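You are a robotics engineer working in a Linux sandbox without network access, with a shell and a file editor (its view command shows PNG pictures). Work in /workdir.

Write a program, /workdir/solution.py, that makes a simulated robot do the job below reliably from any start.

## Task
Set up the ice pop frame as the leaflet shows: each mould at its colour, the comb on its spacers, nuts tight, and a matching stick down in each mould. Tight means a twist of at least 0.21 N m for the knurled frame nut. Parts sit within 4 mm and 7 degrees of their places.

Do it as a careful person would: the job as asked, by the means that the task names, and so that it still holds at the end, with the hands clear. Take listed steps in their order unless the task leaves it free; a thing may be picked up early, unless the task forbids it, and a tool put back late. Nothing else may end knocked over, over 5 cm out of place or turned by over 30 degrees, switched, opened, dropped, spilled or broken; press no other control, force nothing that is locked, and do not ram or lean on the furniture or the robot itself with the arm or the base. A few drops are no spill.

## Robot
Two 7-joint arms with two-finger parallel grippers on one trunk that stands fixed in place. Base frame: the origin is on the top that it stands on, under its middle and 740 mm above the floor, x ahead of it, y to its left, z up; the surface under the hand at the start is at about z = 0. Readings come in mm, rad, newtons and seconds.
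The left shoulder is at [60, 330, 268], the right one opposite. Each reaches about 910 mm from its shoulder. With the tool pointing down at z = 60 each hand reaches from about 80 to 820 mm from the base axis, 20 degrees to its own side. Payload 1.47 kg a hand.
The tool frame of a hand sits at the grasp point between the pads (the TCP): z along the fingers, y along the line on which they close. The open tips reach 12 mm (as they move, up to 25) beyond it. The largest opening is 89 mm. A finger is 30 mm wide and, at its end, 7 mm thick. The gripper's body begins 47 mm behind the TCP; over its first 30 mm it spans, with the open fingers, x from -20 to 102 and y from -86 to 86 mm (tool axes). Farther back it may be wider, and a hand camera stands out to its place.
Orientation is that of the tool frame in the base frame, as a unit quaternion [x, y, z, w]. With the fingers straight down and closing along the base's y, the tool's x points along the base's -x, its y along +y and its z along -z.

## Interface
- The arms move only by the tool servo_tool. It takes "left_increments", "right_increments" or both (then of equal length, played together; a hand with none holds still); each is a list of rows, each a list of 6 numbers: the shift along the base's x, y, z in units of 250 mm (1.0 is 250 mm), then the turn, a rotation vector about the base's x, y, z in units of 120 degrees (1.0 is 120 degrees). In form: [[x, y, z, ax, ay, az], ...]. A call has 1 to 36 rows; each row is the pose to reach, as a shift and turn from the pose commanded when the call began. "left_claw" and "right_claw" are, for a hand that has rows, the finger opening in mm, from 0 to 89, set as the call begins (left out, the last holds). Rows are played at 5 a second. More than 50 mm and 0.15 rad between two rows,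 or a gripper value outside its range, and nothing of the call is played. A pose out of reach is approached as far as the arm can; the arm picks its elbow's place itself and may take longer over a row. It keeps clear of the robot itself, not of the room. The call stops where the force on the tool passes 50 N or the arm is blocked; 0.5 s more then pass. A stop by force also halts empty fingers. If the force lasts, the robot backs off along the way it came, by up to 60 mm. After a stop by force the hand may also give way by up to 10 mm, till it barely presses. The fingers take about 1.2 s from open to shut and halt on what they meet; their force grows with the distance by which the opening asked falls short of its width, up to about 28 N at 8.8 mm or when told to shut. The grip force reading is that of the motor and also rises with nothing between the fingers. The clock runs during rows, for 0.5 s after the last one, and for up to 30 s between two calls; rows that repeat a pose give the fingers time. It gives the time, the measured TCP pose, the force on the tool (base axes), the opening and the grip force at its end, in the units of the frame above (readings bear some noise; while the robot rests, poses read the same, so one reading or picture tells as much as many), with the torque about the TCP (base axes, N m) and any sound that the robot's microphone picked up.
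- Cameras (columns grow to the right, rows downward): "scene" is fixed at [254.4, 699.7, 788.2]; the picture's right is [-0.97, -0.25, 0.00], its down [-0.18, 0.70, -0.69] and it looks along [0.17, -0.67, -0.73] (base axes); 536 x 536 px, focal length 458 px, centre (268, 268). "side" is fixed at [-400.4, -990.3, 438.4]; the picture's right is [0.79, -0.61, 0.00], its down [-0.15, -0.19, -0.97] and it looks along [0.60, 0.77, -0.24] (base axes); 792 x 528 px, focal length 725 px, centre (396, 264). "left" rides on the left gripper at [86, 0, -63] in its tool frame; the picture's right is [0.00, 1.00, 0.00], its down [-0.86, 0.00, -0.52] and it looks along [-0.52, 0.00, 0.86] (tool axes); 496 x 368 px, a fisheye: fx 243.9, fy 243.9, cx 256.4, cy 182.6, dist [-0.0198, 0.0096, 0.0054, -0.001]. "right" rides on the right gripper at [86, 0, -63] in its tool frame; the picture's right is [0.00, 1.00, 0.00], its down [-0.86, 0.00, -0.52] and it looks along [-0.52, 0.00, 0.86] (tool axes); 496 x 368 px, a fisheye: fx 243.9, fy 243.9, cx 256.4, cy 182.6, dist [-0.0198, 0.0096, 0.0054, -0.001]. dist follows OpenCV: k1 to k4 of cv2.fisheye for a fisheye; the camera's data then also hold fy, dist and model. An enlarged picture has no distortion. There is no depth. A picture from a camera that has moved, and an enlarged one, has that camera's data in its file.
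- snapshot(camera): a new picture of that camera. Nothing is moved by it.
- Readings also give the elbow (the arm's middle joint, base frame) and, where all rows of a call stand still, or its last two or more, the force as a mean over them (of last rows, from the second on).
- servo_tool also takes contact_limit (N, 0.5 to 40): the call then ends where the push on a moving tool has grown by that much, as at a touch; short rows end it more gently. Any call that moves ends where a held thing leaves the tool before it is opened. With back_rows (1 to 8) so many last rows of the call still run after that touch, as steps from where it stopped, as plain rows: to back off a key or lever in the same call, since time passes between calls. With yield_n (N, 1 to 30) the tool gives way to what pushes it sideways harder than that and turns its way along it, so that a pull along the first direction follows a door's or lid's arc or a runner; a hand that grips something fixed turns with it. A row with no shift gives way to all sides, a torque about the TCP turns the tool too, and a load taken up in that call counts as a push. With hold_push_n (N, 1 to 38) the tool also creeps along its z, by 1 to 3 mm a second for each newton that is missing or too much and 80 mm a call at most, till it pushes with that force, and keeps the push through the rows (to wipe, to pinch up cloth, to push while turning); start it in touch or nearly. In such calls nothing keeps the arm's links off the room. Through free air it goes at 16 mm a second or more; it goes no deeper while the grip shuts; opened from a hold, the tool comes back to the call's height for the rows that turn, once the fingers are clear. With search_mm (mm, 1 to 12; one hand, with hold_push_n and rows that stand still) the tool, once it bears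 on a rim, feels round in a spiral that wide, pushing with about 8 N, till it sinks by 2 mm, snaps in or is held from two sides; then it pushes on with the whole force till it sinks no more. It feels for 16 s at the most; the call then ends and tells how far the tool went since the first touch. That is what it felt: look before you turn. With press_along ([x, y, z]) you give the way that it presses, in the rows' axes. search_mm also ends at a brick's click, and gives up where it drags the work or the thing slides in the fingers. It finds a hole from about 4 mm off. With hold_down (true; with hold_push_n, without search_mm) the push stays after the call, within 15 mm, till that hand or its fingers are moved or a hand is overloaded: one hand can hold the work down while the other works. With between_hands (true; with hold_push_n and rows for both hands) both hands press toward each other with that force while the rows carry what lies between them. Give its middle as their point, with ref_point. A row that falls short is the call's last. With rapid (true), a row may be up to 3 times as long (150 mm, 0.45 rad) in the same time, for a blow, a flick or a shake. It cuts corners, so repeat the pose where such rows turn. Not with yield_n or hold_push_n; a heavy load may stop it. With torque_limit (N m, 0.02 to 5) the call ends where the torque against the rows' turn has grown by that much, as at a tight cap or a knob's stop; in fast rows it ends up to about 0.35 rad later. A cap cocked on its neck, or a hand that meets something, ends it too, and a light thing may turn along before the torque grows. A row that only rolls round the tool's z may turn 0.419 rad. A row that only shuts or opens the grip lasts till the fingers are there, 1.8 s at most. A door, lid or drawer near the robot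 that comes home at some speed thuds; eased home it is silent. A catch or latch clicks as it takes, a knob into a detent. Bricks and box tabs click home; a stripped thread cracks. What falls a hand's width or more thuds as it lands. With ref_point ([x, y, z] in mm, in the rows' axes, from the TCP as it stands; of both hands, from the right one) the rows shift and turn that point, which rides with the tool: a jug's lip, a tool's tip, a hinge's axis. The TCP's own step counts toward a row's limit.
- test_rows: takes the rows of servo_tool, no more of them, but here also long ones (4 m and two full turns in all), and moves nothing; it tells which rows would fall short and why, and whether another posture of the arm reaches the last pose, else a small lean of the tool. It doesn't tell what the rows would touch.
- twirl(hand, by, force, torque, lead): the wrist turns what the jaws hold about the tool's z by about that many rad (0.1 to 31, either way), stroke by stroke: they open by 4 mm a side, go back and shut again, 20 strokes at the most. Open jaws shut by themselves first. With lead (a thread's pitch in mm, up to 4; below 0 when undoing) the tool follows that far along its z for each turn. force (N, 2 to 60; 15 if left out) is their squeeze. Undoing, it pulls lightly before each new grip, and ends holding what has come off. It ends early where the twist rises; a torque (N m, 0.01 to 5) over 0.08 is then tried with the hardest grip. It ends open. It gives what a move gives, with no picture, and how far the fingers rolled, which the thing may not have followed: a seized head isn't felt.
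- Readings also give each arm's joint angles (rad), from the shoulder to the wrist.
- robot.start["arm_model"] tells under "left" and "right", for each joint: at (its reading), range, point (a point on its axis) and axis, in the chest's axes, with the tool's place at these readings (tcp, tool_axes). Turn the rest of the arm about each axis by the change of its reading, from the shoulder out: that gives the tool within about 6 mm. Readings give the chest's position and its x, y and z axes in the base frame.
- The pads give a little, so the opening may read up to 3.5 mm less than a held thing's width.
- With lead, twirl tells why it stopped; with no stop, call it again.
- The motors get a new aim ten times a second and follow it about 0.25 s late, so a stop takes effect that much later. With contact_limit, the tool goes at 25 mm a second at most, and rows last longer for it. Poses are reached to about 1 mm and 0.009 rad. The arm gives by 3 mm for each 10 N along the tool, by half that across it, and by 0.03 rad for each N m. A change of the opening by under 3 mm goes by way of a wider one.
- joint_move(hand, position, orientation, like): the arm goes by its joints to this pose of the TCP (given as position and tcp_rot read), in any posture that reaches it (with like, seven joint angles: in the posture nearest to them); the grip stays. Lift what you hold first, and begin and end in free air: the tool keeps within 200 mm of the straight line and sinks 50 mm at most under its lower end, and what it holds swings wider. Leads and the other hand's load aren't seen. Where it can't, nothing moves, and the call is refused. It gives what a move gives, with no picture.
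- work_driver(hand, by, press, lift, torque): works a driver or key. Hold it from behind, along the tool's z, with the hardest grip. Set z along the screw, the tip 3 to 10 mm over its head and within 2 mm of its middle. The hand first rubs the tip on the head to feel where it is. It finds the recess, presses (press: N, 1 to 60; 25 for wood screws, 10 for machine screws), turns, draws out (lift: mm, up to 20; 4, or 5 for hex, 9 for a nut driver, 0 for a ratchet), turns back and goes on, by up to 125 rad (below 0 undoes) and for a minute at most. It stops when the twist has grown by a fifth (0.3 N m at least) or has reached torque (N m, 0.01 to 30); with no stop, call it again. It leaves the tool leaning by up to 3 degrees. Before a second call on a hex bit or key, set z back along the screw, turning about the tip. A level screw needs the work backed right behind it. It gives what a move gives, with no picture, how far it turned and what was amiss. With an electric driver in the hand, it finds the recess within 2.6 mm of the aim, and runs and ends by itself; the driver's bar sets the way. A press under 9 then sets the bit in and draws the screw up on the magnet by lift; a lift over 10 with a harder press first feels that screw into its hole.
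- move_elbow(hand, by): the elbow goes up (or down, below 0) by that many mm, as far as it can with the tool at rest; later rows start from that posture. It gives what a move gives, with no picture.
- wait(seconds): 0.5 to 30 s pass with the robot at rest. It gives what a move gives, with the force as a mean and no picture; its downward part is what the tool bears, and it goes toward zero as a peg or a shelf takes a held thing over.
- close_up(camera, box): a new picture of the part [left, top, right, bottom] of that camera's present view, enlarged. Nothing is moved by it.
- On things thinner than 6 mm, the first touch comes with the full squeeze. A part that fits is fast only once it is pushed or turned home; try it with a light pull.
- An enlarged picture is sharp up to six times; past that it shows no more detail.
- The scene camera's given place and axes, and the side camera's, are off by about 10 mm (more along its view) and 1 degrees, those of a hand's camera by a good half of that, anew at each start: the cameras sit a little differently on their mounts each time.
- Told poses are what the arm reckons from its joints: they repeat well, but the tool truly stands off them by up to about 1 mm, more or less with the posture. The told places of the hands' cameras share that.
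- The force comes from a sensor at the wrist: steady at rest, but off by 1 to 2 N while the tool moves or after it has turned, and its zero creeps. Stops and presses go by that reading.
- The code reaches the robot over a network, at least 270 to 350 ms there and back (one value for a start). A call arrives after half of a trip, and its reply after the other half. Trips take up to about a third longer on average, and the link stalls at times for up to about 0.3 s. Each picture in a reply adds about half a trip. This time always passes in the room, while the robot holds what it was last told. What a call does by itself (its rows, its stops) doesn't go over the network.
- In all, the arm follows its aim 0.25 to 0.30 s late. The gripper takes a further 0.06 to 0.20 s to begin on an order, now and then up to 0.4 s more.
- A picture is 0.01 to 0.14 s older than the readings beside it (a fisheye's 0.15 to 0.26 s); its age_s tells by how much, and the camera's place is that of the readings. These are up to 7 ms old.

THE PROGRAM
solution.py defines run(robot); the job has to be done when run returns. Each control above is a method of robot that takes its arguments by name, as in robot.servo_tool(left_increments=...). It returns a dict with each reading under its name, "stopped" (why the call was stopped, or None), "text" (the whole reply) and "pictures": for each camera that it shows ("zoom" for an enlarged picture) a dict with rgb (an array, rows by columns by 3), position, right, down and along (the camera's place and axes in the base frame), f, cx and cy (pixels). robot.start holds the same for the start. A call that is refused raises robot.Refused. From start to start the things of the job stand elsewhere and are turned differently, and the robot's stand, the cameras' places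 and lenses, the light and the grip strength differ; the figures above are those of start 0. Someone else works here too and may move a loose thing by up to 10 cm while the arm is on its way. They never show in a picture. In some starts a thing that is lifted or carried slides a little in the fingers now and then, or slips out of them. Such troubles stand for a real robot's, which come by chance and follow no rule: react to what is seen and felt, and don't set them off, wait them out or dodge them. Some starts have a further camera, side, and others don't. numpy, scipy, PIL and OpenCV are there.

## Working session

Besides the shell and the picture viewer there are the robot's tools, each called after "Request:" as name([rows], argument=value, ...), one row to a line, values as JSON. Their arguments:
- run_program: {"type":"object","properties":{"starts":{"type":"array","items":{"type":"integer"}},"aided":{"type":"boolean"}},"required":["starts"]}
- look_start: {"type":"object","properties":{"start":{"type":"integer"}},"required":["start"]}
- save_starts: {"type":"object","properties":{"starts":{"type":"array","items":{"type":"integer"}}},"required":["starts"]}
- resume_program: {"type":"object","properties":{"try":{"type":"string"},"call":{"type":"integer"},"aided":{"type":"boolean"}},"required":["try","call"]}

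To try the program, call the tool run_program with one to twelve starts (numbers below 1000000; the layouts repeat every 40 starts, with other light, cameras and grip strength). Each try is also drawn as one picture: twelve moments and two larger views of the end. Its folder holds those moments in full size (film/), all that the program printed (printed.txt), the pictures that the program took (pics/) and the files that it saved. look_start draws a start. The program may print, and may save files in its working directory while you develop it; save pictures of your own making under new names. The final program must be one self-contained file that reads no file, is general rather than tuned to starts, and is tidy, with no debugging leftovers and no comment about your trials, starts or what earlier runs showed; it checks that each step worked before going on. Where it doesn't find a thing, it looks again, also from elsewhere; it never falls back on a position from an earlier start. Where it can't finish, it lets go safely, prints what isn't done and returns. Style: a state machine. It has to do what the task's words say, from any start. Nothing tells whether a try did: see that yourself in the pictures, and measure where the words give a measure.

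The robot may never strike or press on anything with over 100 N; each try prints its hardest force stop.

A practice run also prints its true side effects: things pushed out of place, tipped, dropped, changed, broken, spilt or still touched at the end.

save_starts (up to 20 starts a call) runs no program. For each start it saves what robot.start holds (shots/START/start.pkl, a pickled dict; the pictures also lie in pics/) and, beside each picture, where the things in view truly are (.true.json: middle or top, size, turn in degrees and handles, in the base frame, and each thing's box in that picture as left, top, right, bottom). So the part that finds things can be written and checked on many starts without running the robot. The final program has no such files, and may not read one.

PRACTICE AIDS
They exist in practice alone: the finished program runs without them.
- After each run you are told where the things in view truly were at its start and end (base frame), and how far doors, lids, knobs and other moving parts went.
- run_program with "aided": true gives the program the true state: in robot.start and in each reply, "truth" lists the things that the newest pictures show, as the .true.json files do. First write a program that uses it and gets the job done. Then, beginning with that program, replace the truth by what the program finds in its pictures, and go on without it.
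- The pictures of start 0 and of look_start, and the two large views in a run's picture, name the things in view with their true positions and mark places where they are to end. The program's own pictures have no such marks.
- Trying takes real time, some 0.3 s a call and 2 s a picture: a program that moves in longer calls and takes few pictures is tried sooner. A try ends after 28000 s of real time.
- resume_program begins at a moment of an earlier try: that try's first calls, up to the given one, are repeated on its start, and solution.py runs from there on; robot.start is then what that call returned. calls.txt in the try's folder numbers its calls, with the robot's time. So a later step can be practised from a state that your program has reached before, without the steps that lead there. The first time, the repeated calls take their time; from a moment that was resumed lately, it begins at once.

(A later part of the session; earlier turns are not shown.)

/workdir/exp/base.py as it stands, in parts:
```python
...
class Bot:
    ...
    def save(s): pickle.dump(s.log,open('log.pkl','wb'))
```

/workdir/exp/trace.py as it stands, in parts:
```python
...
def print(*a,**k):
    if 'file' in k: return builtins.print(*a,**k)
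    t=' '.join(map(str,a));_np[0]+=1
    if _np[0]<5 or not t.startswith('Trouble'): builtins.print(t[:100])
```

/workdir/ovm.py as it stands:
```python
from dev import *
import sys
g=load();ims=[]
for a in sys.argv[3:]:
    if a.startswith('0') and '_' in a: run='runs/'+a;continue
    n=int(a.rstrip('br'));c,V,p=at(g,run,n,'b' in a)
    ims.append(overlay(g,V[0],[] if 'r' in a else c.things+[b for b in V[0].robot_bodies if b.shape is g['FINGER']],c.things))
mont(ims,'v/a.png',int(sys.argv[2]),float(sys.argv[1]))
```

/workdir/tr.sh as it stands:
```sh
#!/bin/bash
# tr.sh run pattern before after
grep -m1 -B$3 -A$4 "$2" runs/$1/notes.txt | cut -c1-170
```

Request:
run_program(starts=[403,406,414,415,417,418,419,422,423,424,405,411])

```text
start 403: the program ran to its end; ended at 1039 s after 454 calls; force stops 0; side effects: none; picture: runs/047_start403/film.png
truly, at the start (base frame, mm): ice pop frame middle [354.0, 170.0, 65.0], turned -90.0 degrees; orange pop mould middle [582.0, 463.0, 13.0], turned -17.0 degrees; pink pop mould middle [412.0, 461.0, 50.0], turned -100.0 degrees; green pop mould middle [432.0, 579.0, 50.0], turned -100.0 degrees; orange pop mould middle [422.0, 520.0, 50.0], turned -100.0 degrees; green pop mould middle [451.0, 287.0, 42.0], turned 43.0 degrees; pink pop mould middle [638.0, 601.0, 13.0], turned -147.0 degrees; orange pop stick middle [401.0, -204.0, 62.0], turned -92.0 degrees; pink pop stick middle [462.0, -158.0, 62.0], turned -92.0 degrees; green pop stick middle [461.0, -206.0, 62.0], turned -92.0 degrees; orange pop stick middle [464.0, -110.0, 62.0], turned -92.0 degrees; green pop stick middle [404.0, -108.0, 62.0], turned -92.0 degrees; pink pop stick middle [402.0, -156.0, 62.0], turned -92.0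 degrees; stick comb middle [187.0, 141.0, 6.0], turned -99.0 degrees; spacer middle [201.0, 417.0, 11.0], turned 30.0 degrees; spacer middle [326.0, -77.0, 11.0], turned 117.0 degrees
truly, at the end (base frame, mm): ice pop frame middle [354.0, 170.0, 65.0], turned -90.0 degrees; orange pop mould middle [355.0, 146.0, 52.0], turned -90.0 degrees; pink pop mould middle [355.0, 50.0, 52.0], turned -90.0 degrees; green pop mould middle [355.0, 194.0, 52.0], turned -90.0 degrees; orange pop mould middle [355.0, 289.0, 52.0], turned -90.0 degrees; green pop mould middle [355.0, 97.0, 52.0], turned 90.0 degrees; pink pop mould middle [355.0, 241.0, 52.0], turned -90.0 degrees; orange pop stick middle [355.0, 146.0, 96.0], turned -90.0 degrees; pink pop stick middle [355.0, 51.0, 96.0], turned -90.0 degrees; green pop stick middle [355.0, 98.0, 96.0], turned -90.0 degrees; orange pop stick middle [355.0, 290.0, 96.0], turned -90.0 degrees; green pop stick middle [355.0, 194.0, 96.0], turned -90.0 degrees; pink pop stick middle [355.0, 242.0, 96.0], turned -90.0 degrees; stick comb middle [354.0, 170.0, 108.0], turned -90.0 degrees; spacer middle [355.0, 340.0, 91.0], turned 62.0 degrees; spacer middle [355.0, 0.0, 91.0], turned 98.0 degrees
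The frame is set up.
t 1037.8 calls 454

start 406: the program ran to its end; ended at 1040 s after 449 calls; force stops 0; side effects: none; picture: runs/047_start406/film.png
truly, at the start (base frame, mm): ice pop frame middle [360.0, 18.0, 65.0], turned 99.0 degrees; orange pop mould middle [459.0, 346.0, 50.0], turned -124.0 degrees; pink pop mould middle [354.0, 345.0, 50.0], turned -124.0 degrees; green pop mould middle [161.0, 434.0, 42.0], turned 153.0 degrees; orange pop mould middle [388.0, 394.0, 50.0], turned -124.0 degrees; green pop mould middle [387.0, 249.0, 37.0], turned -111.0 degrees; pink pop mould middle [493.0, 395.0, 50.0], turned -124.0 degrees; orange pop stick middle [373.0, -344.0, 62.0], turned -81.0 degrees; pink pop stick middle [425.0, -287.0, 62.0], turned -81.0 degrees; green pop stick middle [433.0, -335.0, 62.0], turned -81.0 degrees; orange pop stick middle [417.0, -240.0, 62.0], turned -81.0 degrees; green pop stick middle [358.0, -250.0, 62.0], turned -81.0 degrees; pink pop stick middle [365.0, -297.0, 62.0], turned -81.0 degrees; stick comb middle [224.0, -24.0, 6.0], turned 92.0 degrees; spacer middle [158.0, 115.0, 11.0], turned -71.0 degrees; spacer middle [242.0, -284.0, 11.0], turned 92.0 degrees
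truly, at the end (base frame, mm): ice pop frame middle [360.0, 18.0, 65.0], turned 99.0 degrees; orange pop mould middle [378.0, -101.0, 52.0], turned -81.0 degrees; pink pop mould middle [371.0, -53.0, 52.0], turned -81.0 degrees; green pop mould middle [347.0, 90.0, 52.0], turned 99.0 degrees; orange pop mould middle [356.0, 41.0, 52.0], turned -81.0 degrees; green pop mould middle [363.0, -5.0, 52.0], turned -81.0 degrees; pink pop mould middle [340.0, 136.0, 52.0], turned -81.0 degrees; orange pop stick middle [378.0, -100.0, 96.0], turned -81.0 degrees; pink pop stick middle [341.0, 136.0, 96.0], turned -81.0 degrees; green pop stick middle [364.0, -6.0, 96.0], turned -81.0 degrees; orange pop stick middle [356.0, 42.0, 96.0], turned -81.0 degrees; green pop stick middle [349.0, 89.0, 96.0], turned -81.0 degrees; pink pop stick middle [371.0, -53.0, 96.0], turned -81.0 degrees; stick comb middle [360.0, 18.0, 108.0], turned 99.0 degrees; spacer middle [332.0, 186.0, 91.0], turned -41.0 degrees; spacer middle [386.0, -150.0, 91.0], turned 120.0 degrees
The frame is set up.
t 1039.6 calls 449

start 414: the program ran to its end; ended at 1089 s after 456 calls; force stops 0; side effects: none; picture: runs/047_start414/film.png
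truly, at the start (base frame, mm): ice pop frame middle [244.0, -16.0, 65.0], turned -92.0 degrees; orange pop mould middle [303.0, 285.0, 50.0], turned -90.0 degrees; pink pop mould middle [217.0, 225.0, 50.0], turned -90.0 degrees; green pop mould middle [284.0, 443.0, 42.0], turned -36.0 degrees; orange pop mould middle [217.0, 285.0, 50.0], turned -90.0 degrees; green pop mould middle [388.0, 202.0, 42.0], turned 67.0 degrees; pink pop mould middle [475.0, 269.0, 42.0], turned -29.0 degrees; orange pop stick middle [188.0, -399.0, 62.0], turned -122.0 degrees; pink pop stick middle [264.0, -390.0, 62.0], turned -122.0 degrees; green pop stick middle [238.0, -431.0, 62.0], turned -122.0 degrees; orange pop stick middle [290.0, -350.0, 62.0], turned -122.0 degrees; green pop stick middle [239.0, -318.0, 62.0], turned -122.0 degrees; pink pop stick middle [213.0, -358.0, 62.0], turned -122.0 degrees; stick comb middle [126.0, -23.0, 6.0], turned -88.0 degrees; spacer middle [-37.0, 161.0, 11.0], turned -46.0 degrees; spacer middle [7.0, -100.0, 11.0], turned -112.0 degrees
truly, at the end (base frame, mm): ice pop frame middle [243.0, -16.0, 65.0], turned -92.0 degrees; orange pop mould middle [249.0, 103.0, 52.0], turned -92.0 degrees; pink pop mould middle [241.0, -135.0, 52.0], turned -92.0 degrees; green pop mould middle [246.0, 8.0, 52.0], turned -92.0 degrees; orange pop mould middle [244.0, -39.0, 52.0], turned -92.0 degrees; green pop mould middle [243.0, -88.0, 52.0], turned 88.0 degrees; pink pop mould middle [247.0, 55.0, 52.0], turned -92.0 degrees; orange pop stick middle [244.0, -39.0, 96.0], turned -92.0 degrees; pink pop stick middle [240.0, -136.0, 96.0], turned -92.0 degrees; green pop stick middle [242.0, -88.0, 96.0], turned -92.0 degrees; orange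 pop stick middle [250.0, 103.0, 96.0], turned -92.0 degrees; green pop stick middle [246.0, 8.0, 96.0], turned -92.0 degrees; pink pop stick middle [248.0, 56.0, 96.0], turned -92.0 degrees; stick comb middle [245.0, -16.0, 108.0], turned -92.0 degrees; spacer middle [251.0, 154.0, 91.0], turned -106.0 degrees; spacer middle [239.0, -186.0, 91.0], turned -124.0 degrees
The frame is set up.
t 1087.8 calls 456

start 415: the program ran to its end; ended at 1108 s after 468 calls; force stops 0; side effects: none; picture: runs/047_start415/film.png
truly, at the start (base frame, mm): ice pop frame middle [276.0, -76.0, 65.0], turned -87.0 degrees; orange pop mould middle [273.0, 224.0, 50.0], turned -92.0 degrees; pink pop mould middle [185.0, 167.0, 50.0], turned -92.0 degrees; green pop mould middle [291.0, 415.0, 42.0], turned -81.0 degrees; orange pop mould middle [187.0, 226.0, 50.0], turned -92.0 degrees; green pop mould middle [271.0, 164.0, 50.0], turned -92.0 degrees; pink pop mould middle [361.0, 221.0, 42.0], turned -56.0 degrees; orange pop stick middle [232.0, -449.0, 62.0], turned -107.0 degrees; pink pop stick middle [303.0, -421.0, 62.0], turned -107.0 degrees; green pop stick middle [289.0, -467.0, 62.0], turned -107.0 degrees; orange pop stick middle [318.0, -375.0, 62.0], turned -107.0 degrees; green pop stick middle [260.0, -357.0, 62.0], turned -107.0 degrees; pink pop stick middle [246.0, -403.0, 62.0], turned -107.0 degrees; stick comb middle [158.0, -76.0, 6.0], turned -85.0 degrees; spacer middle [-21.0, 89.0, 11.0], turned -106.0 degrees; spacer middle [149.0, -319.0, 11.0], turned 63.0 degrees
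truly, at the end (base frame, mm): ice pop frame middle [276.0, -77.0, 65.0], turned -87.0 degrees; orange pop mould middle [278.0, -100.0, 52.0], turned -87.0 degrees; pink pop mould middle [283.0, -196.0, 52.0], turned -87.0 degrees; green pop mould middle [276.0, -53.0, 52.0], turned -88.0 degrees; orange pop mould middle [272.0, 43.0, 52.0], turned -87.0 degrees; green pop mould middle [281.0, -148.0, 52.0], turned -87.0 degrees; pink pop mould middle [274.0, -5.0, 52.0], turned -87.0 degrees; orange pop stick middle [279.0, -101.0, 96.0], turned -88.0 degrees; pink pop stick middle [283.0, -197.0, 96.0], turned -88.0 degrees; green pop stick middle [281.0, -148.0, 96.0], turned -88.0 degrees; orange pop stick middle [272.0, 43.0, 96.0], turned -87.0 degrees; green pop stick middle [276.0, -53.0, 96.0], turned -87.0 degrees; pink pop stick middle [275.0, -4.0, 96.0], turned -88.0 degrees; stick comb middle [277.0, -77.0, 108.0], turned -87.0 degrees; spacer middle [269.0, 93.0, 91.0], turned -95.0 degrees; spacer middle [285.0, -247.0, 91.0], turned 41.0 degrees
Trouble in 'approach': the white spacer isn't where it was
The frame is set up.
t 1107.3 calls 468

start 417: the program ran to its end; ended at 937 s after 410 calls; force stops 0; side effects: none; picture: runs/047_start417/film.png
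truly, at the start (base frame, mm): ice pop frame middle [401.0, 61.0, 65.0], turned -86.0 degrees; orange pop mould middle [403.0, 385.0, 50.0], turned -90.0 degrees; pink pop mould middle [317.0, 325.0, 50.0], turned -90.0 degrees; green pop mould middle [288.0, 528.0, 42.0], turned -163.0 degrees; orange pop mould middle [317.0, 385.0, 50.0], turned -90.0 degrees; green pop mould middle [403.0, 325.0, 50.0], turned -90.0 degrees; pink pop mould middle [495.0, 487.0, 42.0], turned -128.0 degrees; orange pop stick middle [407.0, -295.0, 62.0], turned -83.0 degrees; pink pop stick middle [461.0, -240.0, 62.0], turned -83.0 degrees; green pop stick middle [466.0, -288.0, 62.0], turned -83.0 degrees; orange pop stick middle [455.0, -192.0, 62.0], turned -83.0 degrees; green pop stick middle [396.0, -199.0, 62.0], turned -83.0 degrees; pink pop stick middle [401.0, -247.0, 62.0], turned -83.0 degrees; stick comb middle [192.0, 36.0, 6.0], turned -82.0 degrees; spacer middle [255.0, 264.0, 11.0], turned -34.0 degrees; spacer middle [264.0, -114.0, 11.0], turned -163.0 degrees
truly, at the end (base frame, mm): ice pop frame middle [401.0, 61.0, 65.0], turned -86.0 degrees; orange pop mould middle [404.0, 36.0, 52.0], turned -86.0 degrees; pink pop mould middle [410.0, -59.0, 52.0], turned -86.0 degrees; green pop mould middle [401.0, 84.0, 52.0], turned 94.0 degrees; orange pop mould middle [394.0, 180.0, 52.0], turned -86.0 degrees; green pop mould middle [407.0, -11.0, 52.0], turned -86.0 degrees; pink pop mould middle [397.0, 133.0, 52.0], turned -86.0 degrees; orange pop stick middle [403.0, 37.0, 96.0], turned -86.0 degrees; pink pop stick middle [397.0, 133.0, 96.0], turned -86.0 degrees; green pop stick middle [406.0, -11.0, 96.0], turned -86.0 degrees; orange pop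 stick middle [394.0, 180.0, 96.0], turned -86.0 degrees; green pop stick middle [400.0, 86.0, 96.0], turned -86.0 degrees; pink pop stick middle [410.0, -58.0, 96.0], turned -86.0 degrees; stick comb middle [402.0, 61.0, 108.0], turned -86.0 degrees; spacer middle [390.0, 231.0, 91.0], turned -13.0 degrees; spacer middle [414.0, -109.0, 91.0], turned -130.0 degrees
The frame is set up.
t 936.1 calls 410

start 418: the program ran to its end; ended at 1015 s after 425 calls; force stops 0; side effects: none; picture: runs/047_start418/film.png
truly, at the start (base frame, mm): ice pop frame middle [402.0, -33.0, 65.0], turned -79.0 degrees; orange pop mould middle [495.0, 307.0, 42.0], turned 56.0 degrees; pink pop mould middle [317.0, 225.0, 50.0], turned -90.0 degrees; green pop mould middle [368.0, 445.0, 42.0], turned -155.0 degrees; orange pop mould middle [286.0, 310.0, 50.0], turned 120.0 degrees; green pop mould middle [403.0, 225.0, 50.0], turned -90.0 degrees; pink pop mould middle [586.0, 294.0, 42.0], turned -153.0 degrees; orange pop stick middle [374.0, -431.0, 62.0], turned -73.0 degrees; pink pop stick middle [417.0, -367.0, 62.0], turned -73.0 degrees; green pop stick middle [432.0, -413.0, 62.0], turned -73.0 degrees; orange pop stick middle [403.0, -321.0, 62.0], turned -73.0 degrees; green pop stick middle [346.0, -339.0, 62.0], turned -73.0 degrees; pink pop stick middle [360.0, -385.0, 62.0], turned -73.0 degrees; stick comb middle [267.0, -23.0, 6.0], turned -86.0 degrees; spacer middle [176.0, 128.0, 11.0], turned -76.0 degrees; spacer middle [184.0, -222.0, 11.0], turned -12.0 degrees
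truly, at the end (base frame, mm): ice pop frame middle [402.0, -33.0, 65.0], turned -79.0 degrees; orange pop mould middle [408.0, -57.0, 52.0], turned 101.0 degrees; pink pop mould middle [426.0, -151.0, 52.0], turned -79.0 degrees; green pop mould middle [398.0, -9.0, 52.0], turned -79.0 degrees; orange pop mould middle [380.0, 86.0, 52.0], turned 101.0 degrees; green pop mould middle [417.0, -104.0, 52.0], turned -79.0 degrees; pink pop mould middle [390.0, 37.0, 52.0], turned -79.0 degrees; orange pop stick middle [407.0, -57.0, 96.0], turned -79.0 degrees; pink pop stick middle [389.0, 37.0, 96.0], turned -79.0 degrees; green pop stick middle [416.0, -104.0, 96.0], turned -79.0 degrees; orange pop stick middle [380.0, 84.0, 96.0], turned -79.0 degrees; green pop stick middle [398.0, -10.0, 96.0], turned -79.0 degrees; pink pop stick middle [426.0, -151.0, 96.0], turned -79.0 degrees; stick comb middle [403.0, -33.0, 108.0], turned -79.0 degrees; spacer middle [371.0, 134.0, 91.0], turned -97.0 degrees; spacer middle [434.0, -200.0, 91.0], turned 29.0 degrees
The frame is set up.
t 1014.4 calls 425

start 419: the program ran to its end; ended at 1055 s after 465 calls; force stops 0; side effects: none; picture: runs/047_start419/film.png
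truly, at the start (base frame, mm): ice pop frame middle [332.0, -17.0, 65.0], turned -91.0 degrees; orange pop mould middle [592.0, 318.0, 42.0], turned -89.0 degrees; pink pop mould middle [317.0, 225.0, 50.0], turned -90.0 degrees; green pop mould middle [279.0, 437.0, 42.0], turned -101.0 degrees; orange pop mould middle [317.0, 285.0, 50.0], turned -90.0 degrees; green pop mould middle [403.0, 225.0, 50.0], turned -90.0 degrees; pink pop mould middle [348.0, 449.0, 13.0], turned 111.0 degrees; orange pop stick middle [328.0, -358.0, 62.0], turned -100.0 degrees; pink pop stick middle [395.0, -322.0, 62.0], turned -100.0 degrees; green pop stick middle [387.0, -369.0, 62.0], turned -100.0 degrees; orange pop stick middle [404.0, -275.0, 62.0], turned -100.0 degrees; green pop stick middle [345.0, -264.0, 62.0], turned -100.0 degrees; pink pop stick middle [336.0, -311.0, 62.0], turned -100.0 degrees; stick comb middle [224.0, -18.0, 6.0], turned -84.0 degrees; spacer middle [123.0, 105.0, 11.0], turned 51.0 degrees; spacer middle [153.0, -235.0, 11.0], turned 169.0 degrees
truly, at the end (base frame, mm): ice pop frame middle [332.0, -17.0, 65.0], turned -91.0 degrees; orange pop mould middle [335.0, 102.0, 52.0], turned -91.0 degrees; pink pop mould middle [331.0, -138.0, 52.0], turned -91.0 degrees; green pop mould middle [334.0, 6.0, 52.0], turned -91.0 degrees; orange pop mould middle [333.0, -42.0, 52.0], turned -91.0 degrees; green pop mould middle [332.0, -89.0, 52.0], turned -91.0 degrees; pink pop mould middle [334.0, 55.0, 52.0], turned -91.0 degrees; orange pop stick middle [333.0, -42.0, 96.0], turned -91.0 degrees; pink pop stick middle [332.0, -138.0, 96.0], turned -91.0 degrees; green pop stick middle [332.0, -90.0, 96.0], turned -91.0 degrees; orange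 pop stick middle [335.0, 102.0, 96.0], turned -91.0 degrees; green pop stick middle [334.0, 6.0, 96.0], turned -91.0 degrees; pink pop stick middle [335.0, 54.0, 96.0], turned -91.0 degrees; stick comb middle [334.0, -18.0, 108.0], turned -91.0 degrees; spacer middle [335.0, 152.0, 91.0], turned 47.0 degrees; spacer middle [330.0, -187.0, 91.0], turned -167.0 degrees
Trouble in 'approach': the yellow nut isn't where it was
The frame is set up.
t 1054.9 calls 465

start 422: the program ran to its end; ended at 1021 s after 432 calls; force stops 0; side effects: none; picture: runs/047_start422/film.png
truly, at the start (base frame, mm): ice pop frame middle [295.0, -71.0, 65.0], turned -89.0 degrees; orange pop mould middle [469.0, 164.0, 42.0], turned -85.0 degrees; pink pop mould middle [245.0, 178.0, 50.0], turned -89.0 degrees; green pop mould middle [242.0, 298.0, 50.0], turned -89.0 degrees; orange pop mould middle [244.0, 238.0, 50.0], turned -89.0 degrees; green pop mould middle [438.0, 86.0, 42.0], turned -77.0 degrees; pink pop mould middle [485.0, 229.0, 42.0], turned -71.0 degrees; orange pop stick middle [230.0, -417.0, 62.0], turned -110.0 degrees; pink pop stick middle [303.0, -393.0, 62.0], turned -110.0 degrees; green pop stick middle [286.0, -438.0, 62.0], turned -110.0 degrees; orange pop stick middle [319.0, -348.0, 62.0], turned -110.0 degrees; green pop stick middle [263.0, -327.0, 62.0], turned -110.0 degrees; pink pop stick middle [246.0, -372.0, 62.0], turned -110.0 degrees; stick comb middle [170.0, -62.0, 6.0], turned -90.0 degrees; spacer middle [148.0, 186.0, 11.0], turned -47.0 degrees; spacer middle [22.0, -243.0, 11.0], turned 129.0 degrees
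truly, at the end (base frame, mm): ice pop frame middle [295.0, -71.0, 65.0], turned -89.0 degrees; orange pop mould middle [297.0, -94.0, 52.0], turned -89.0 degrees; pink pop mould middle [299.0, -190.0, 52.0], turned -89.0 degrees; green pop mould middle [295.0, -48.0, 52.0], turned -89.0 degrees; orange pop mould middle [293.0, 49.0, 52.0], turned -89.0 degrees; green pop mould middle [298.0, -142.0, 52.0], turned -89.0 degrees; pink pop mould middle [295.0, 2.0, 52.0], turned -89.0 degrees; orange pop stick middle [296.0, -94.0, 96.0], turned -89.0 degrees; pink pop stick middle [299.0, -190.0, 96.0], turned -89.0 degrees; green pop stick middle [298.0, -142.0, 96.0], turned -89.0 degrees; orange pop stick middle [293.0, 49.0, 96.0], turned -89.0 degrees; green pop stick middle [296.0, -46.0, 96.0], turned -89.0 degrees; pink pop stick middle [295.0, 2.0, 96.0], turned -89.0 degrees; stick comb middle [296.0, -71.0, 108.0], turned -89.0 degrees; spacer middle [292.0, 98.0, 91.0], turned -77.0 degrees; spacer middle [300.0, -241.0, 91.0], turned 163.0 degrees
The frame is set up.
t 1020.6 calls 432

start 423: the program ran to its end; ended at 1020 s after 433 calls; force stops 0; side effects: none; picture: runs/047_start423/film.png
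truly, at the start (base frame, mm): ice pop frame middle [378.0, -35.0, 65.0], turned -88.0 degrees; orange pop mould middle [510.0, 342.0, 42.0], turned 7.0 degrees; pink pop mould middle [317.0, 225.0, 50.0], turned -90.0 degrees; green pop mould middle [226.0, 390.0, 42.0], turned -73.0 degrees; orange pop mould middle [317.0, 285.0, 50.0], turned -90.0 degrees; green pop mould middle [420.0, 258.0, 50.0], turned -87.0 degrees; pink pop mould middle [565.0, 432.0, 42.0], turned -83.0 degrees; orange pop stick middle [401.0, -416.0, 62.0], turned -80.0 degrees; pink pop stick middle [452.0, -358.0, 62.0], turned -80.0 degrees; green pop stick middle [460.0, -405.0, 62.0], turned -80.0 degrees; orange pop stick middle [444.0, -311.0, 62.0], turned -80.0 degrees; green pop stick middle [384.0, -321.0, 62.0], turned -80.0 degrees; pink pop stick middle [393.0, -369.0, 62.0], turned -80.0 degrees; stick comb middle [278.0, -95.0, 6.0], turned -87.0 degrees; spacer middle [116.0, 150.0, 11.0], turned -87.0 degrees; spacer middle [261.0, -329.0, 11.0], turned -101.0 degrees
truly, at the end (base frame, mm): ice pop frame middle [378.0, -35.0, 65.0], turned -88.0 degrees; orange pop mould middle [376.0, 84.0, 52.0], turned 91.0 degrees; pink pop mould middle [383.0, -155.0, 52.0], turned -88.0 degrees; green pop mould middle [379.0, -12.0, 52.0], turned -88.0 degrees; orange pop mould middle [380.0, -60.0, 52.0], turned -88.0 degrees; green pop mould middle [381.0, -107.0, 52.0], turned -88.0 degrees; pink pop mould middle [378.0, 36.0, 52.0], turned -88.0 degrees; orange pop stick middle [380.0, -60.0, 96.0], turned -89.0 degrees; pink pop stick middle [378.0, 36.0, 96.0], turned -89.0 degrees; green pop stick middle [381.0, -108.0, 96.0], turned -88.0 degrees; orange pop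 stick middle [377.0, 83.0, 96.0], turned -89.0 degrees; green pop stick middle [379.0, -12.0, 96.0], turned -88.0 degrees; pink pop stick middle [382.0, -156.0, 96.0], turned -89.0 degrees; stick comb middle [379.0, -36.0, 108.0], turned -89.0 degrees; spacer middle [375.0, 135.0, 91.0], turned -136.0 degrees; spacer middle [384.0, -205.0, 91.0], turned -132.0 degrees
The frame is set up.
t 1019.6 calls 433

start 424: the program ran to its end; ended at 1153 s after 508 calls; force stops 0; side effects: none; picture: runs/047_start424/film.png
truly, at the start (base frame, mm): ice pop frame middle [256.0, 31.0, 65.0], turned -84.0 degrees; orange pop mould middle [431.0, 362.0, 50.0], turned -93.0 degrees; pink pop mould middle [342.0, 308.0, 50.0], turned -93.0 degrees; green pop mould middle [349.0, 427.0, 50.0], turned -93.0 degrees; orange pop mould middle [345.0, 367.0, 50.0], turned -93.0 degrees; green pop mould middle [381.0, 176.0, 42.0], turned 11.0 degrees; pink pop mould middle [435.0, 422.0, 50.0], turned -93.0 degrees; orange pop stick middle [365.0, -349.0, 62.0], turned -76.0 degrees; pink pop stick middle [412.0, -288.0, 62.0], turned -76.0 degrees; green pop stick middle [424.0, -335.0, 62.0], turned -76.0 degrees; orange pop stick middle [401.0, -241.0, 62.0], turned -76.0 degrees; green pop stick middle [343.0, -256.0, 62.0], turned -76.0 degrees; pink pop stick middle [354.0, -302.0, 62.0], turned -76.0 degrees; stick comb middle [79.0, -34.0, 6.0], turned -89.0 degrees; spacer middle [253.0, 262.0, 11.0], turned -86.0 degrees; spacer middle [134.0, -71.0, 11.0], turned -21.0 degrees
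truly, at the end (base frame, mm): ice pop frame middle [255.0, 32.0, 65.0], turned -84.0 degrees; orange pop mould middle [259.0, 8.0, 52.0], turned -84.0 degrees; pink pop mould middle [269.0, -88.0, 52.0], turned -84.0 degrees; green pop mould middle [254.0, 56.0, 52.0], turned -84.0 degrees; orange pop mould middle [243.0, 151.0, 52.0], turned -84.0 degrees; green pop mould middle [264.0, -40.0, 52.0], turned 96.0 degrees; pink pop mould middle [249.0, 103.0, 52.0], turned -84.0 degrees; orange pop stick middle [259.0, 9.0, 96.0], turned -84.0 degrees; pink pop stick middle [249.0, 105.0, 96.0], turned -84.0 degrees; green pop stick middle [265.0, -39.0, 96.0], turned -83.0 degrees; orange pop stick middle [243.0, 152.0, 96.0], turned -84.0 degrees; green pop stick middle [254.0, 56.0, 96.0], turned -84.0 degrees; pink pop stick middle [270.0, -86.0, 96.0], turned -83.0 degrees; stick comb middle [256.0, 33.0, 108.0], turned -84.0 degrees; spacer middle [237.0, 201.0, 91.0], turned -72.0 degrees; spacer middle [275.0, -137.0, 91.0], turned 7.0 degrees
Trouble in 'approach': the white spacer isn't where it was
The frame is set up.
t 1152.6 calls 508

start 405: the program ran to its end; ended at 1400 s after 573 calls; force stops 0; side effects: none; picture: runs/047_start405/film.png
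truly, at the start (base frame, mm): ice pop frame middle [307.0, 120.0, 65.0], turned -143.0 degrees; orange pop mould middle [559.0, 360.0, 50.0], turned -131.0 degrees; pink pop mould middle [455.0, 371.0, 50.0], turned -131.0 degrees; green pop mould middle [642.0, 502.0, 42.0], turned 83.0 degrees; orange pop mould middle [495.0, 416.0, 50.0], turned -131.0 degrees; green pop mould middle [520.0, 315.0, 50.0], turned -131.0 degrees; pink pop mould middle [674.0, 268.0, 42.0], turned -142.0 degrees; orange pop stick middle [69.0, -173.0, 62.0], turned -118.0 degrees; pink pop stick middle [144.0, -159.0, 62.0], turned -118.0 degrees; green pop stick middle [121.0, -201.0, 62.0], turned -118.0 degrees; orange pop stick middle [167.0, -117.0, 62.0], turned -118.0 degrees; green pop stick middle [114.0, -88.0, 62.0], turned -118.0 degrees; pink pop stick middle [92.0, -130.0, 62.0], turned -118.0 degrees; stick comb middle [236.0, 202.0, 6.0], turned -134.0 degrees; spacer middle [375.0, 462.0, 11.0], turned 35.0 degrees; spacer middle [-4.0, 153.0, 11.0], turned 28.0 degrees
truly, at the end (base frame, mm): ice pop frame middle [307.0, 120.0, 65.0], turned -143.0 degrees; orange pop mould middle [404.0, 191.0, 52.0], turned -143.0 degrees; pink pop mould middle [213.0, 47.0, 52.0], turned -143.0 degrees; green pop mould middle [327.0, 134.0, 52.0], turned 37.0 degrees; orange pop mould middle [290.0, 105.0, 52.0], turned -143.0 degrees; green pop mould middle [251.0, 76.0, 52.0], turned -143.0 degrees; pink pop mould middle [365.0, 163.0, 52.0], turned -143.0 degrees; orange pop stick middle [289.0, 105.0, 96.0], turned -143.0 degrees; pink pop stick middle [365.0, 163.0, 96.0], turned -143.0 degrees; green pop stick middle [251.0, 76.0, 96.0], turned -143.0 degrees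; orange pop stick middle [404.0, 192.0, 96.0], turned -143.0 degrees; green pop stick middle [328.0, 134.0, 96.0], turned -143.0 degrees; pink pop stick middle [213.0, 46.0, 96.0], turned -143.0 degrees; stick comb middle [308.0, 119.0, 108.0], turned -143.0 degrees; spacer middle [444.0, 221.0, 91.0], turned 72.0 degrees; spacer middle [173.0, 17.0, 91.0], turned 42.0 degrees
Trouble in 'lift': the orange mould slipped out of the fingers
Trouble in 'carry': the white spacer slipped out of the fingers
Trouble in 'carry': the blue comb slipped out of the fingers
Trouble in 'carry': no free way for the left arm
The frame is set up.
t 1398.9 calls 573

start 411: the program ran to its end; ended at 1067 s after 462 calls; force stops 0; side effects: none; picture: runs/047_start411/film.png
truly, at the start (base frame, mm): ice pop frame middle [348.0, 64.0, 65.0], turned -90.0 degrees; orange pop mould middle [415.0, 393.0, 50.0], turned -73.0 degrees; pink pop mould middle [351.0, 310.0, 50.0], turned -73.0 degrees; green pop mould middle [315.0, 425.0, 50.0], turned -73.0 degrees; orange pop mould middle [333.0, 368.0, 50.0], turned -73.0 degrees; green pop mould middle [466.0, 160.0, 42.0], turned 177.0 degrees; pink pop mould middle [397.0, 451.0, 50.0], turned -73.0 degrees; orange pop stick middle [321.0, -319.0, 62.0], turned -95.0 degrees; pink pop stick middle [385.0, -276.0, 62.0], turned -95.0 degrees; green pop stick middle [381.0, -324.0, 62.0], turned -95.0 degrees; orange pop stick middle [389.0, -228.0, 62.0], turned -95.0 degrees; green pop stick middle [330.0, -223.0, 62.0], turned -95.0 degrees; pink pop stick middle [325.0, -271.0, 62.0], turned -95.0 degrees; stick comb middle [254.0, 59.0, 6.0], turned -91.0 degrees; spacer middle [235.0, 275.0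, 11.0], turned -177.0 degrees; spacer middle [188.0, -155.0, 11.0], turned -73.0 degrees
truly, at the end (base frame, mm): ice pop frame middle [348.0, 64.0, 65.0], turned -90.0 degrees; orange pop mould middle [350.0, 184.0, 52.0], turned -90.0 degrees; pink pop mould middle [349.0, -56.0, 52.0], turned -90.0 degrees; green pop mould middle [349.0, 87.0, 52.0], turned -90.0 degrees; orange pop mould middle [350.0, 40.0, 52.0], turned -90.0 degrees; green pop mould middle [349.0, -9.0, 52.0], turned 90.0 degrees; pink pop mould middle [349.0, 136.0, 52.0], turned -90.0 degrees; orange pop stick middle [348.0, 39.0, 96.0], turned -90.0 degrees; pink pop stick middle [349.0, -57.0, 96.0], turned -90.0 degrees; green pop stick middle [349.0, -8.0, 96.0], turned -90.0 degrees; orange pop stick middle [348.0, 183.0, 96.0], turned -90.0 degrees; green pop stick middle [348.0, 87.0, 96.0], turned -90.0 degrees; pink pop stick middle [349.0, 135.0, 96.0], turned -90.0 degrees; stick comb middle [349.0, 63.0, 108.0], turned -90.0 degrees; spacer middle [350.0, 234.0, 91.0], turned 177.0 degrees; spacer middle [349.0, -107.0, 91.0], turned -80.0 degrees
The frame is set up.
t 1066.2 calls 462
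```

```bash
cd /workdir; for d in runs/047_*; do echo -n "$d $(grep -c 'rose to the torque' $d/notes.txt); "; done; echo; ls runs/047_start403/film | tail -4; ls runs/047_start403/pics | tail -4; grep twirl runs/047_start403/calls.txt | cut -c1-200; python3 - <<'E'
from PIL import Image
import glob
for f in sorted(glob.glob('runs/047_start403/film/*'))[-3:]: print(f,Image.open(f).size)
print(Image.open('runs/047_start403/film.png').size)
E
df -h /workdir | tail -1
```

```text
runs/047_start403 2; runs/047_start405 2; runs/047_start406 2; runs/047_start411 2; runs/047_start414 2; runs/047_start415 2; runs/047_start417 2; runs/047_start418 2; runs/047_start419 2; runs/047_start422 2; runs/047_start423 2; runs/047_start424 2; 
08_387s.png
09_562s.png
10_840s.png
11_1039s.png
496_zoom.json
496_zoom.png
499_zoom.json
499_zoom.png
287 561.8 s twirl
297 650.4 s twirl
324 751.2 s twirl
335 839.9 s twirl
runs/047_start403/film/09_562s.png (640, 400)
runs/047_start403/film/10_840s.png (640, 400)
runs/047_start403/film/11_1039s.png (640, 400)
(1280, 1000)
/dev/vda        252G  7.9G   74G  10% /
```

```bash
cd /workdir && cat > endm.py <<'E'
# endm.py NNN: the last hand-camera view of every try of a run in which the labels show best
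import sys,glob,cv2,numpy as np
from PIL import Image,ImageDraw
ds=sorted(glob.glob(f'runs/{sys.argv[1]}_start*'));W=520
M=Image.new('RGB',(4*W,((len(ds)+3)//4)*400))
for k,d in enumerate(ds):
    fs=sorted(glob.glob(d+'/pics/*_zoom.png'),key=lambda f:int(f.split('/')[-1].split('_')[0]))[-3:]
    def sc(f):
        h=cv2.cvtColor(cv2.imread(f),cv2.COLOR_BGR2HSV);return ((h[...,1]>60)&(h[...,0]>50)&(h[...,0]<88)&(h[...,2]>50)).sum()
    im=Image.open(max(fs,key=sc)).convert('RGB').resize((W,W),Image.LANCZOS).crop((0,0,W,400));ImageDraw.Draw(im).text((5,5),d[5:],fill=(255,0,0))
    M.paste(im,(k%4*W,k//4*400))
M.save('v/a.png')
E
python3 endm.py 047
```

```text
(no output)
```

View /workdir/v/a.png

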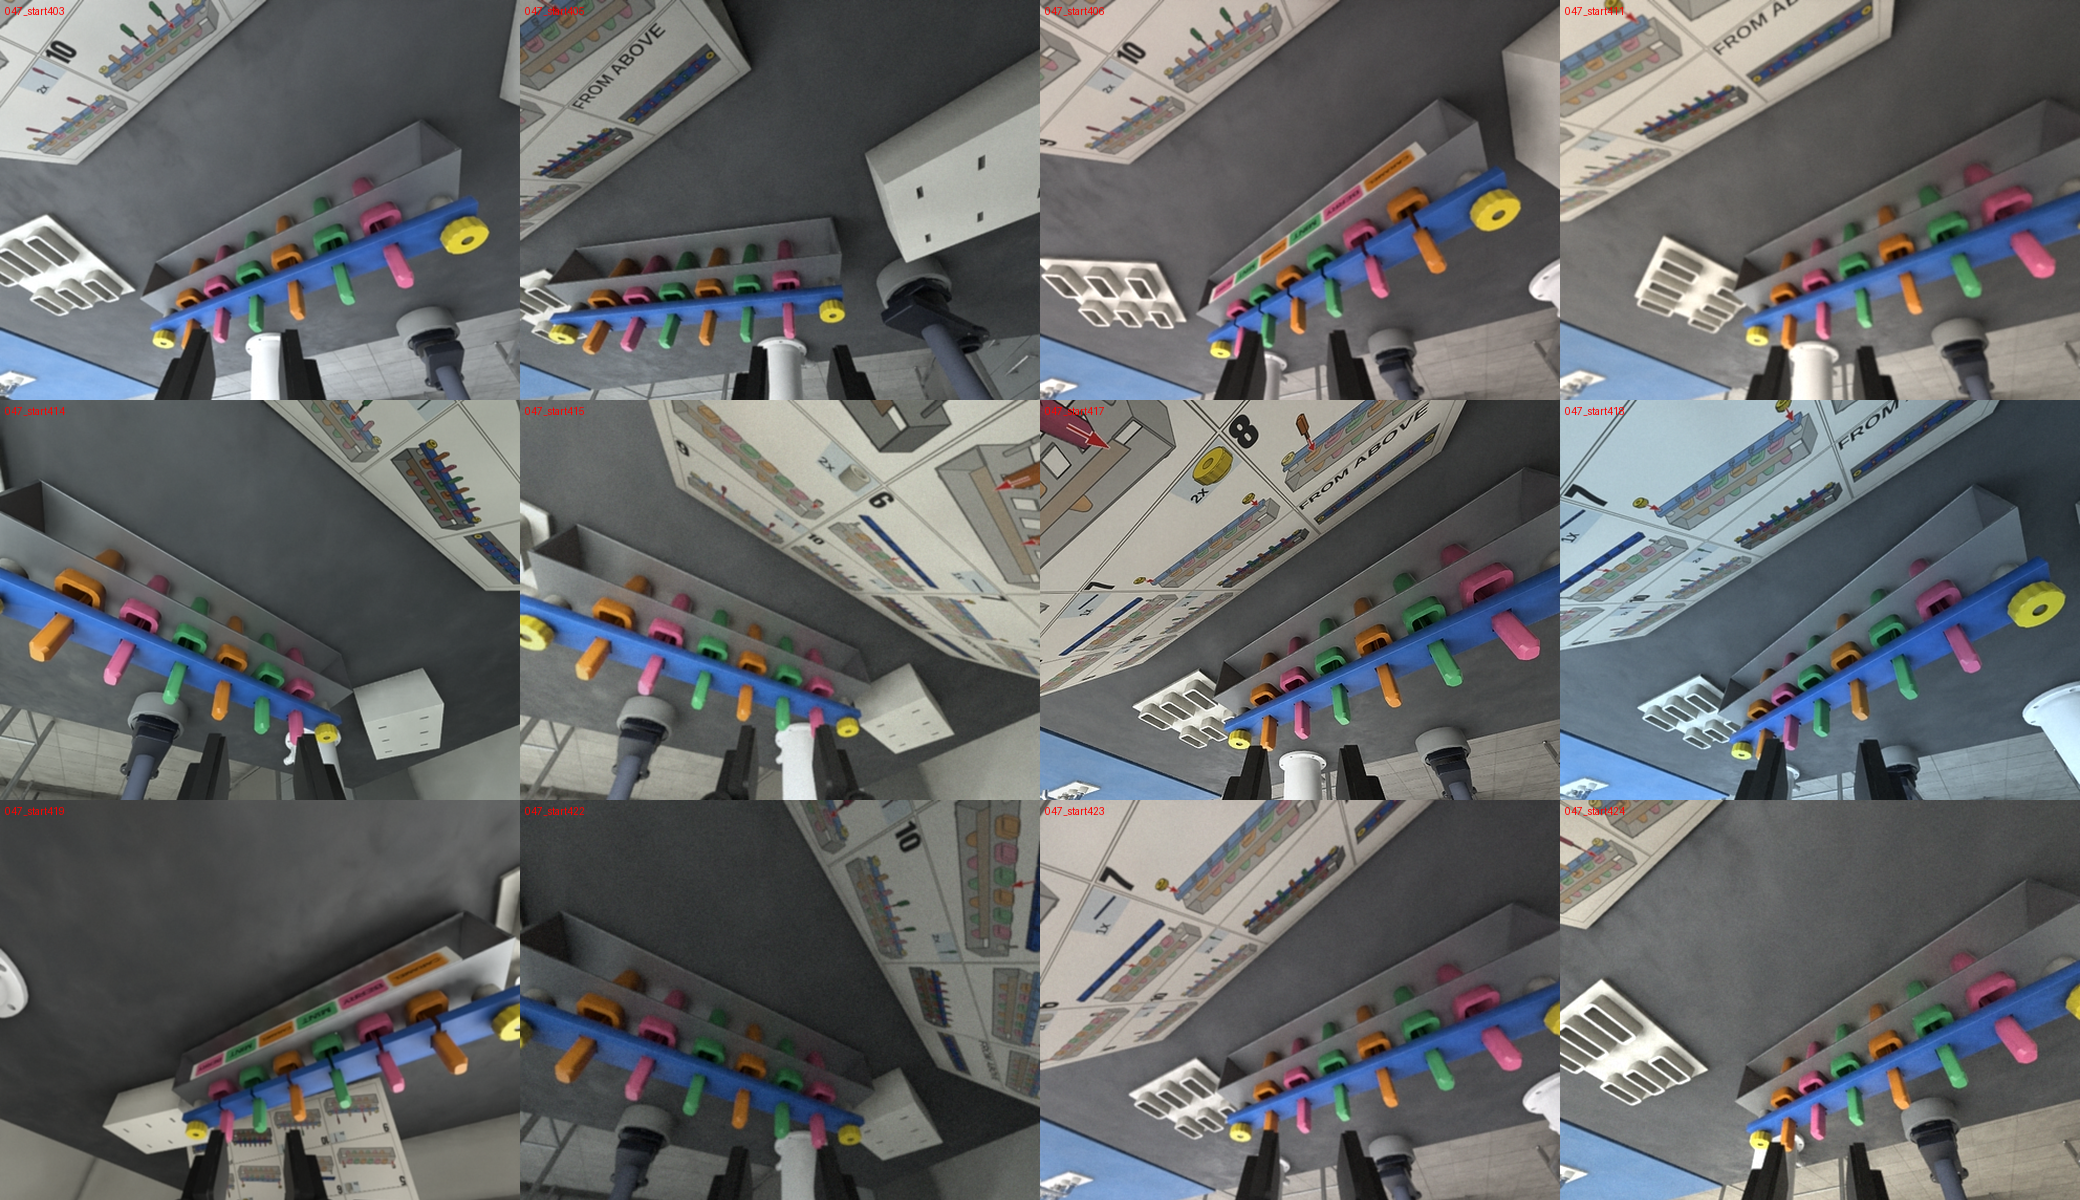

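```bash
cd /workdir && ./tr.sh 047_start405 "no free way" 12 14
```

```text
 24    37 TROUBLE travel the right arm can't make way
 24    37     detour None cpu 0.3
 24    37 TROUBLE travel no free way for the right arm
 24    37     detour None cpu 0.9
 24    37 TROUBLE travel no free way for the right arm
 24    37 TROUBLE travel the right arm can't make way
 27    46     detour None cpu 0.5
 27    46 TROUBLE travel no free way for the right arm
 27    46     detour None cpu 1.2
 27    46 TROUBLE travel no free way for the right arm
 27    46 TROUBLE travel the right arm can't make way
 27    46     detour None cpu 1.1
 27    46 TROUBLE travel no free way for the right arm
 27    46 TROUBLE travel the right arm can't make way
 27    46 TROUBLE travel the right arm can't make way
 55   126 survey cpu 53 (308.7 119.9 0.0|-0.0 -0.0 -143.0) (1.4 -7.9 0.9|0.2 -0.1 0.2) (-8.7 -5.4 -1.5|-0.2 0.0 0.7) missing 0 [] []
 55   126 == orange mould (559.7 359.3 8.0|-0.0 0.0 49.8) left w56/70 p0 r0 cost 0.9 -> orange mould at -120 mm cpu 0.2
```

```bash
cd /workdir && ./tr.sh 047_start405 "carry no free way" 16 16
```

```text
337   676     frame True [-0.2 -0.1 -0.2|-0.0 0.0 0.0] 1.00 88
337   676     refit yellow nut [-0.2 -0.1 0.0|0.0 -0.0 0.0] 0.92
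337   676 == yellow nut (444.3 221.5 117.4|-0.0 0.0 -143.1) right w28/42 p0 r0 cost 1.2 -> yellow nut at -170 mm cpu 0.6
338   678     detour 44 cpu 0.1
344   688     refit yellow nut [0.0 -0.1 0.0|-0.0 -0.0 0.0] 0.87
345   693   grip 41.4 [ 0.  -0.4  0. ]
346   767 stopped twirl the twist at the wrist rose to the torque asked for
346   767   tighten [-0.1 -0.2 3.7|0.0 -0.0 0.0] [-0.1 -0.1  0. ] [ 0.   -0.01  0.  ]
349   770     frame True [-0.0 0.2 -0.3|-0.0 0.0 0.0] 0.99 225
349   770     refit yellow nut [-0.0 -0.1 0.0|0.0 0.0 -0.0] 0.78
349   770 == yellow nut (-90.5 50.5 0.0|-0.0 0.0 -93.0) left w28/42 p-30 r0 cost 41.4 -> yellow nut at +170 mm cpu 5.0
349   770     detour 114 cpu 0.6
360   800     refit yellow nut [-0.5 -0.1 0.0|-0.0 -0.0 0.0] 0.90
362   805   grip 27.7 [-0.2 -0.1  0.3]
364   808     detour None cpu 0.5
364   808 TROUBLE travel no free way for the left arm
364   808 TROUBLE carry no free way for the left arm
365   811   recover cpu 0.0
367   812     detour None cpu 0.5
367   812 TROUBLE travel no free way for the left arm
367   812     detour None cpu 0.5
367   812 TROUBLE travel no free way for the left arm
367   812     detour None cpu 0.5
367   812 TROUBLE travel no free way for the left arm
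367   812     detour None cpu 0.5
367   812 TROUBLE travel no free way for the left arm
367   812     detour None cpu 0.5
367   812 TROUBLE travel no free way for the left arm
367   812     detour None cpu 0.5
367   812 TROUBLE travel no free way for the left arm
367   812     detour None cpu 0.5
367   812 TROUBLE travel no free way for the left arm
367   812     detour None cpu 0.4
```

```bash
cd /workdir && awk '$1>=367 && $1<=420' runs/047_start405/notes.txt | grep -v "detour None" | uniq -c | cut -c1-170 | head -30; sed -n 360,385p runs/047_start405/calls.txt | tr '\n' ';'; python3 ovm.py 0.6 3 047_start405 360 2>&1 | tail -1
```

```text
    132 367   812 TROUBLE travel no free way for the left arm
      1 367   812 TROUBLE redirect no camera can get a view of it
      1 368   845   recover cpu 0.0
    132 370   846 TROUBLE travel no free way for the left arm
      1 370   846 TROUBLE redirect no camera can get a view of it
      1 371   879   recover cpu 0.0
      1 373   880 TROUBLE travel no free way for the left arm
      1 373   880 TROUBLE carry no free way for the left arm
      1 374   884   recover cpu 0.0
      1 376   885 TROUBLE travel no free way for the left arm
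      1 376   885 TROUBLE carry no free way for the left arm
      1 377   888   recover cpu 0.0
      1 379   890 TROUBLE travel no free way for the left arm
      1 379   890 TROUBLE carry no free way for the left arm
      1 380   893   recover cpu 0.0
      1 382   894 TROUBLE travel no free way for the left arm
      1 382   894 TROUBLE carry no free way for the left arm
      1 383   898   recover cpu 0.0
      1 385   899 TROUBLE travel no free way for the left arm
      1 385   899 TROUBLE carry no free way for the left arm
      1 386   902   recover cpu 0.0
      1 388   904 TROUBLE travel no free way for the left arm
      1 388   904 TROUBLE carry no free way for the left arm
      1 389   907   recover cpu 0.0
      1 391   909 TROUBLE travel no free way for the left arm
      1 391   909 TROUBLE carry no free way for the left arm
      1 392   912   recover cpu 0.0
      1 401   920     load [0.2 -0.3 0.3|-0.0 -0.1 -0.0] 0.92 318
      1 402   924   lower [0.2 0.1 0.0|-0.2 0.0 0.4] [-0.1  0.4  1.3] [-0.04 -0.01 -0.02]
      1 405   927     refit yellow nut [0.6 -0.0 0.0|0.0 -0.0 0.0] 1.01
360 800.6 s close_up;361 803.6 s servo_tool;362 805.3 s servo_tool;363 805.6 s test_rows;364 807.8 s servo_tool;365 810.6 s wait;366 811.0 s test_rows;367 812.3 s servo_tool;368 844.7 s wait;369 845.0 s test_rows;370 846.4 s servo_tool;371 878.7 s wait;372 879.1 s test_rows;373 880.5 s servo_tool;374 883.5 s wait;375 883.9 s test_rows;376 885.2 s servo_tool;377 888.1 s wait;378 888.5 s test_rows;379 889.8 s servo_tool;380 892.8 s wait;381 893.2 s test_rows;382 894.5 s servo_tool;383 897.5 s wait;384 897.9 s test_rows;385 899.2 s servo_tool;
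```

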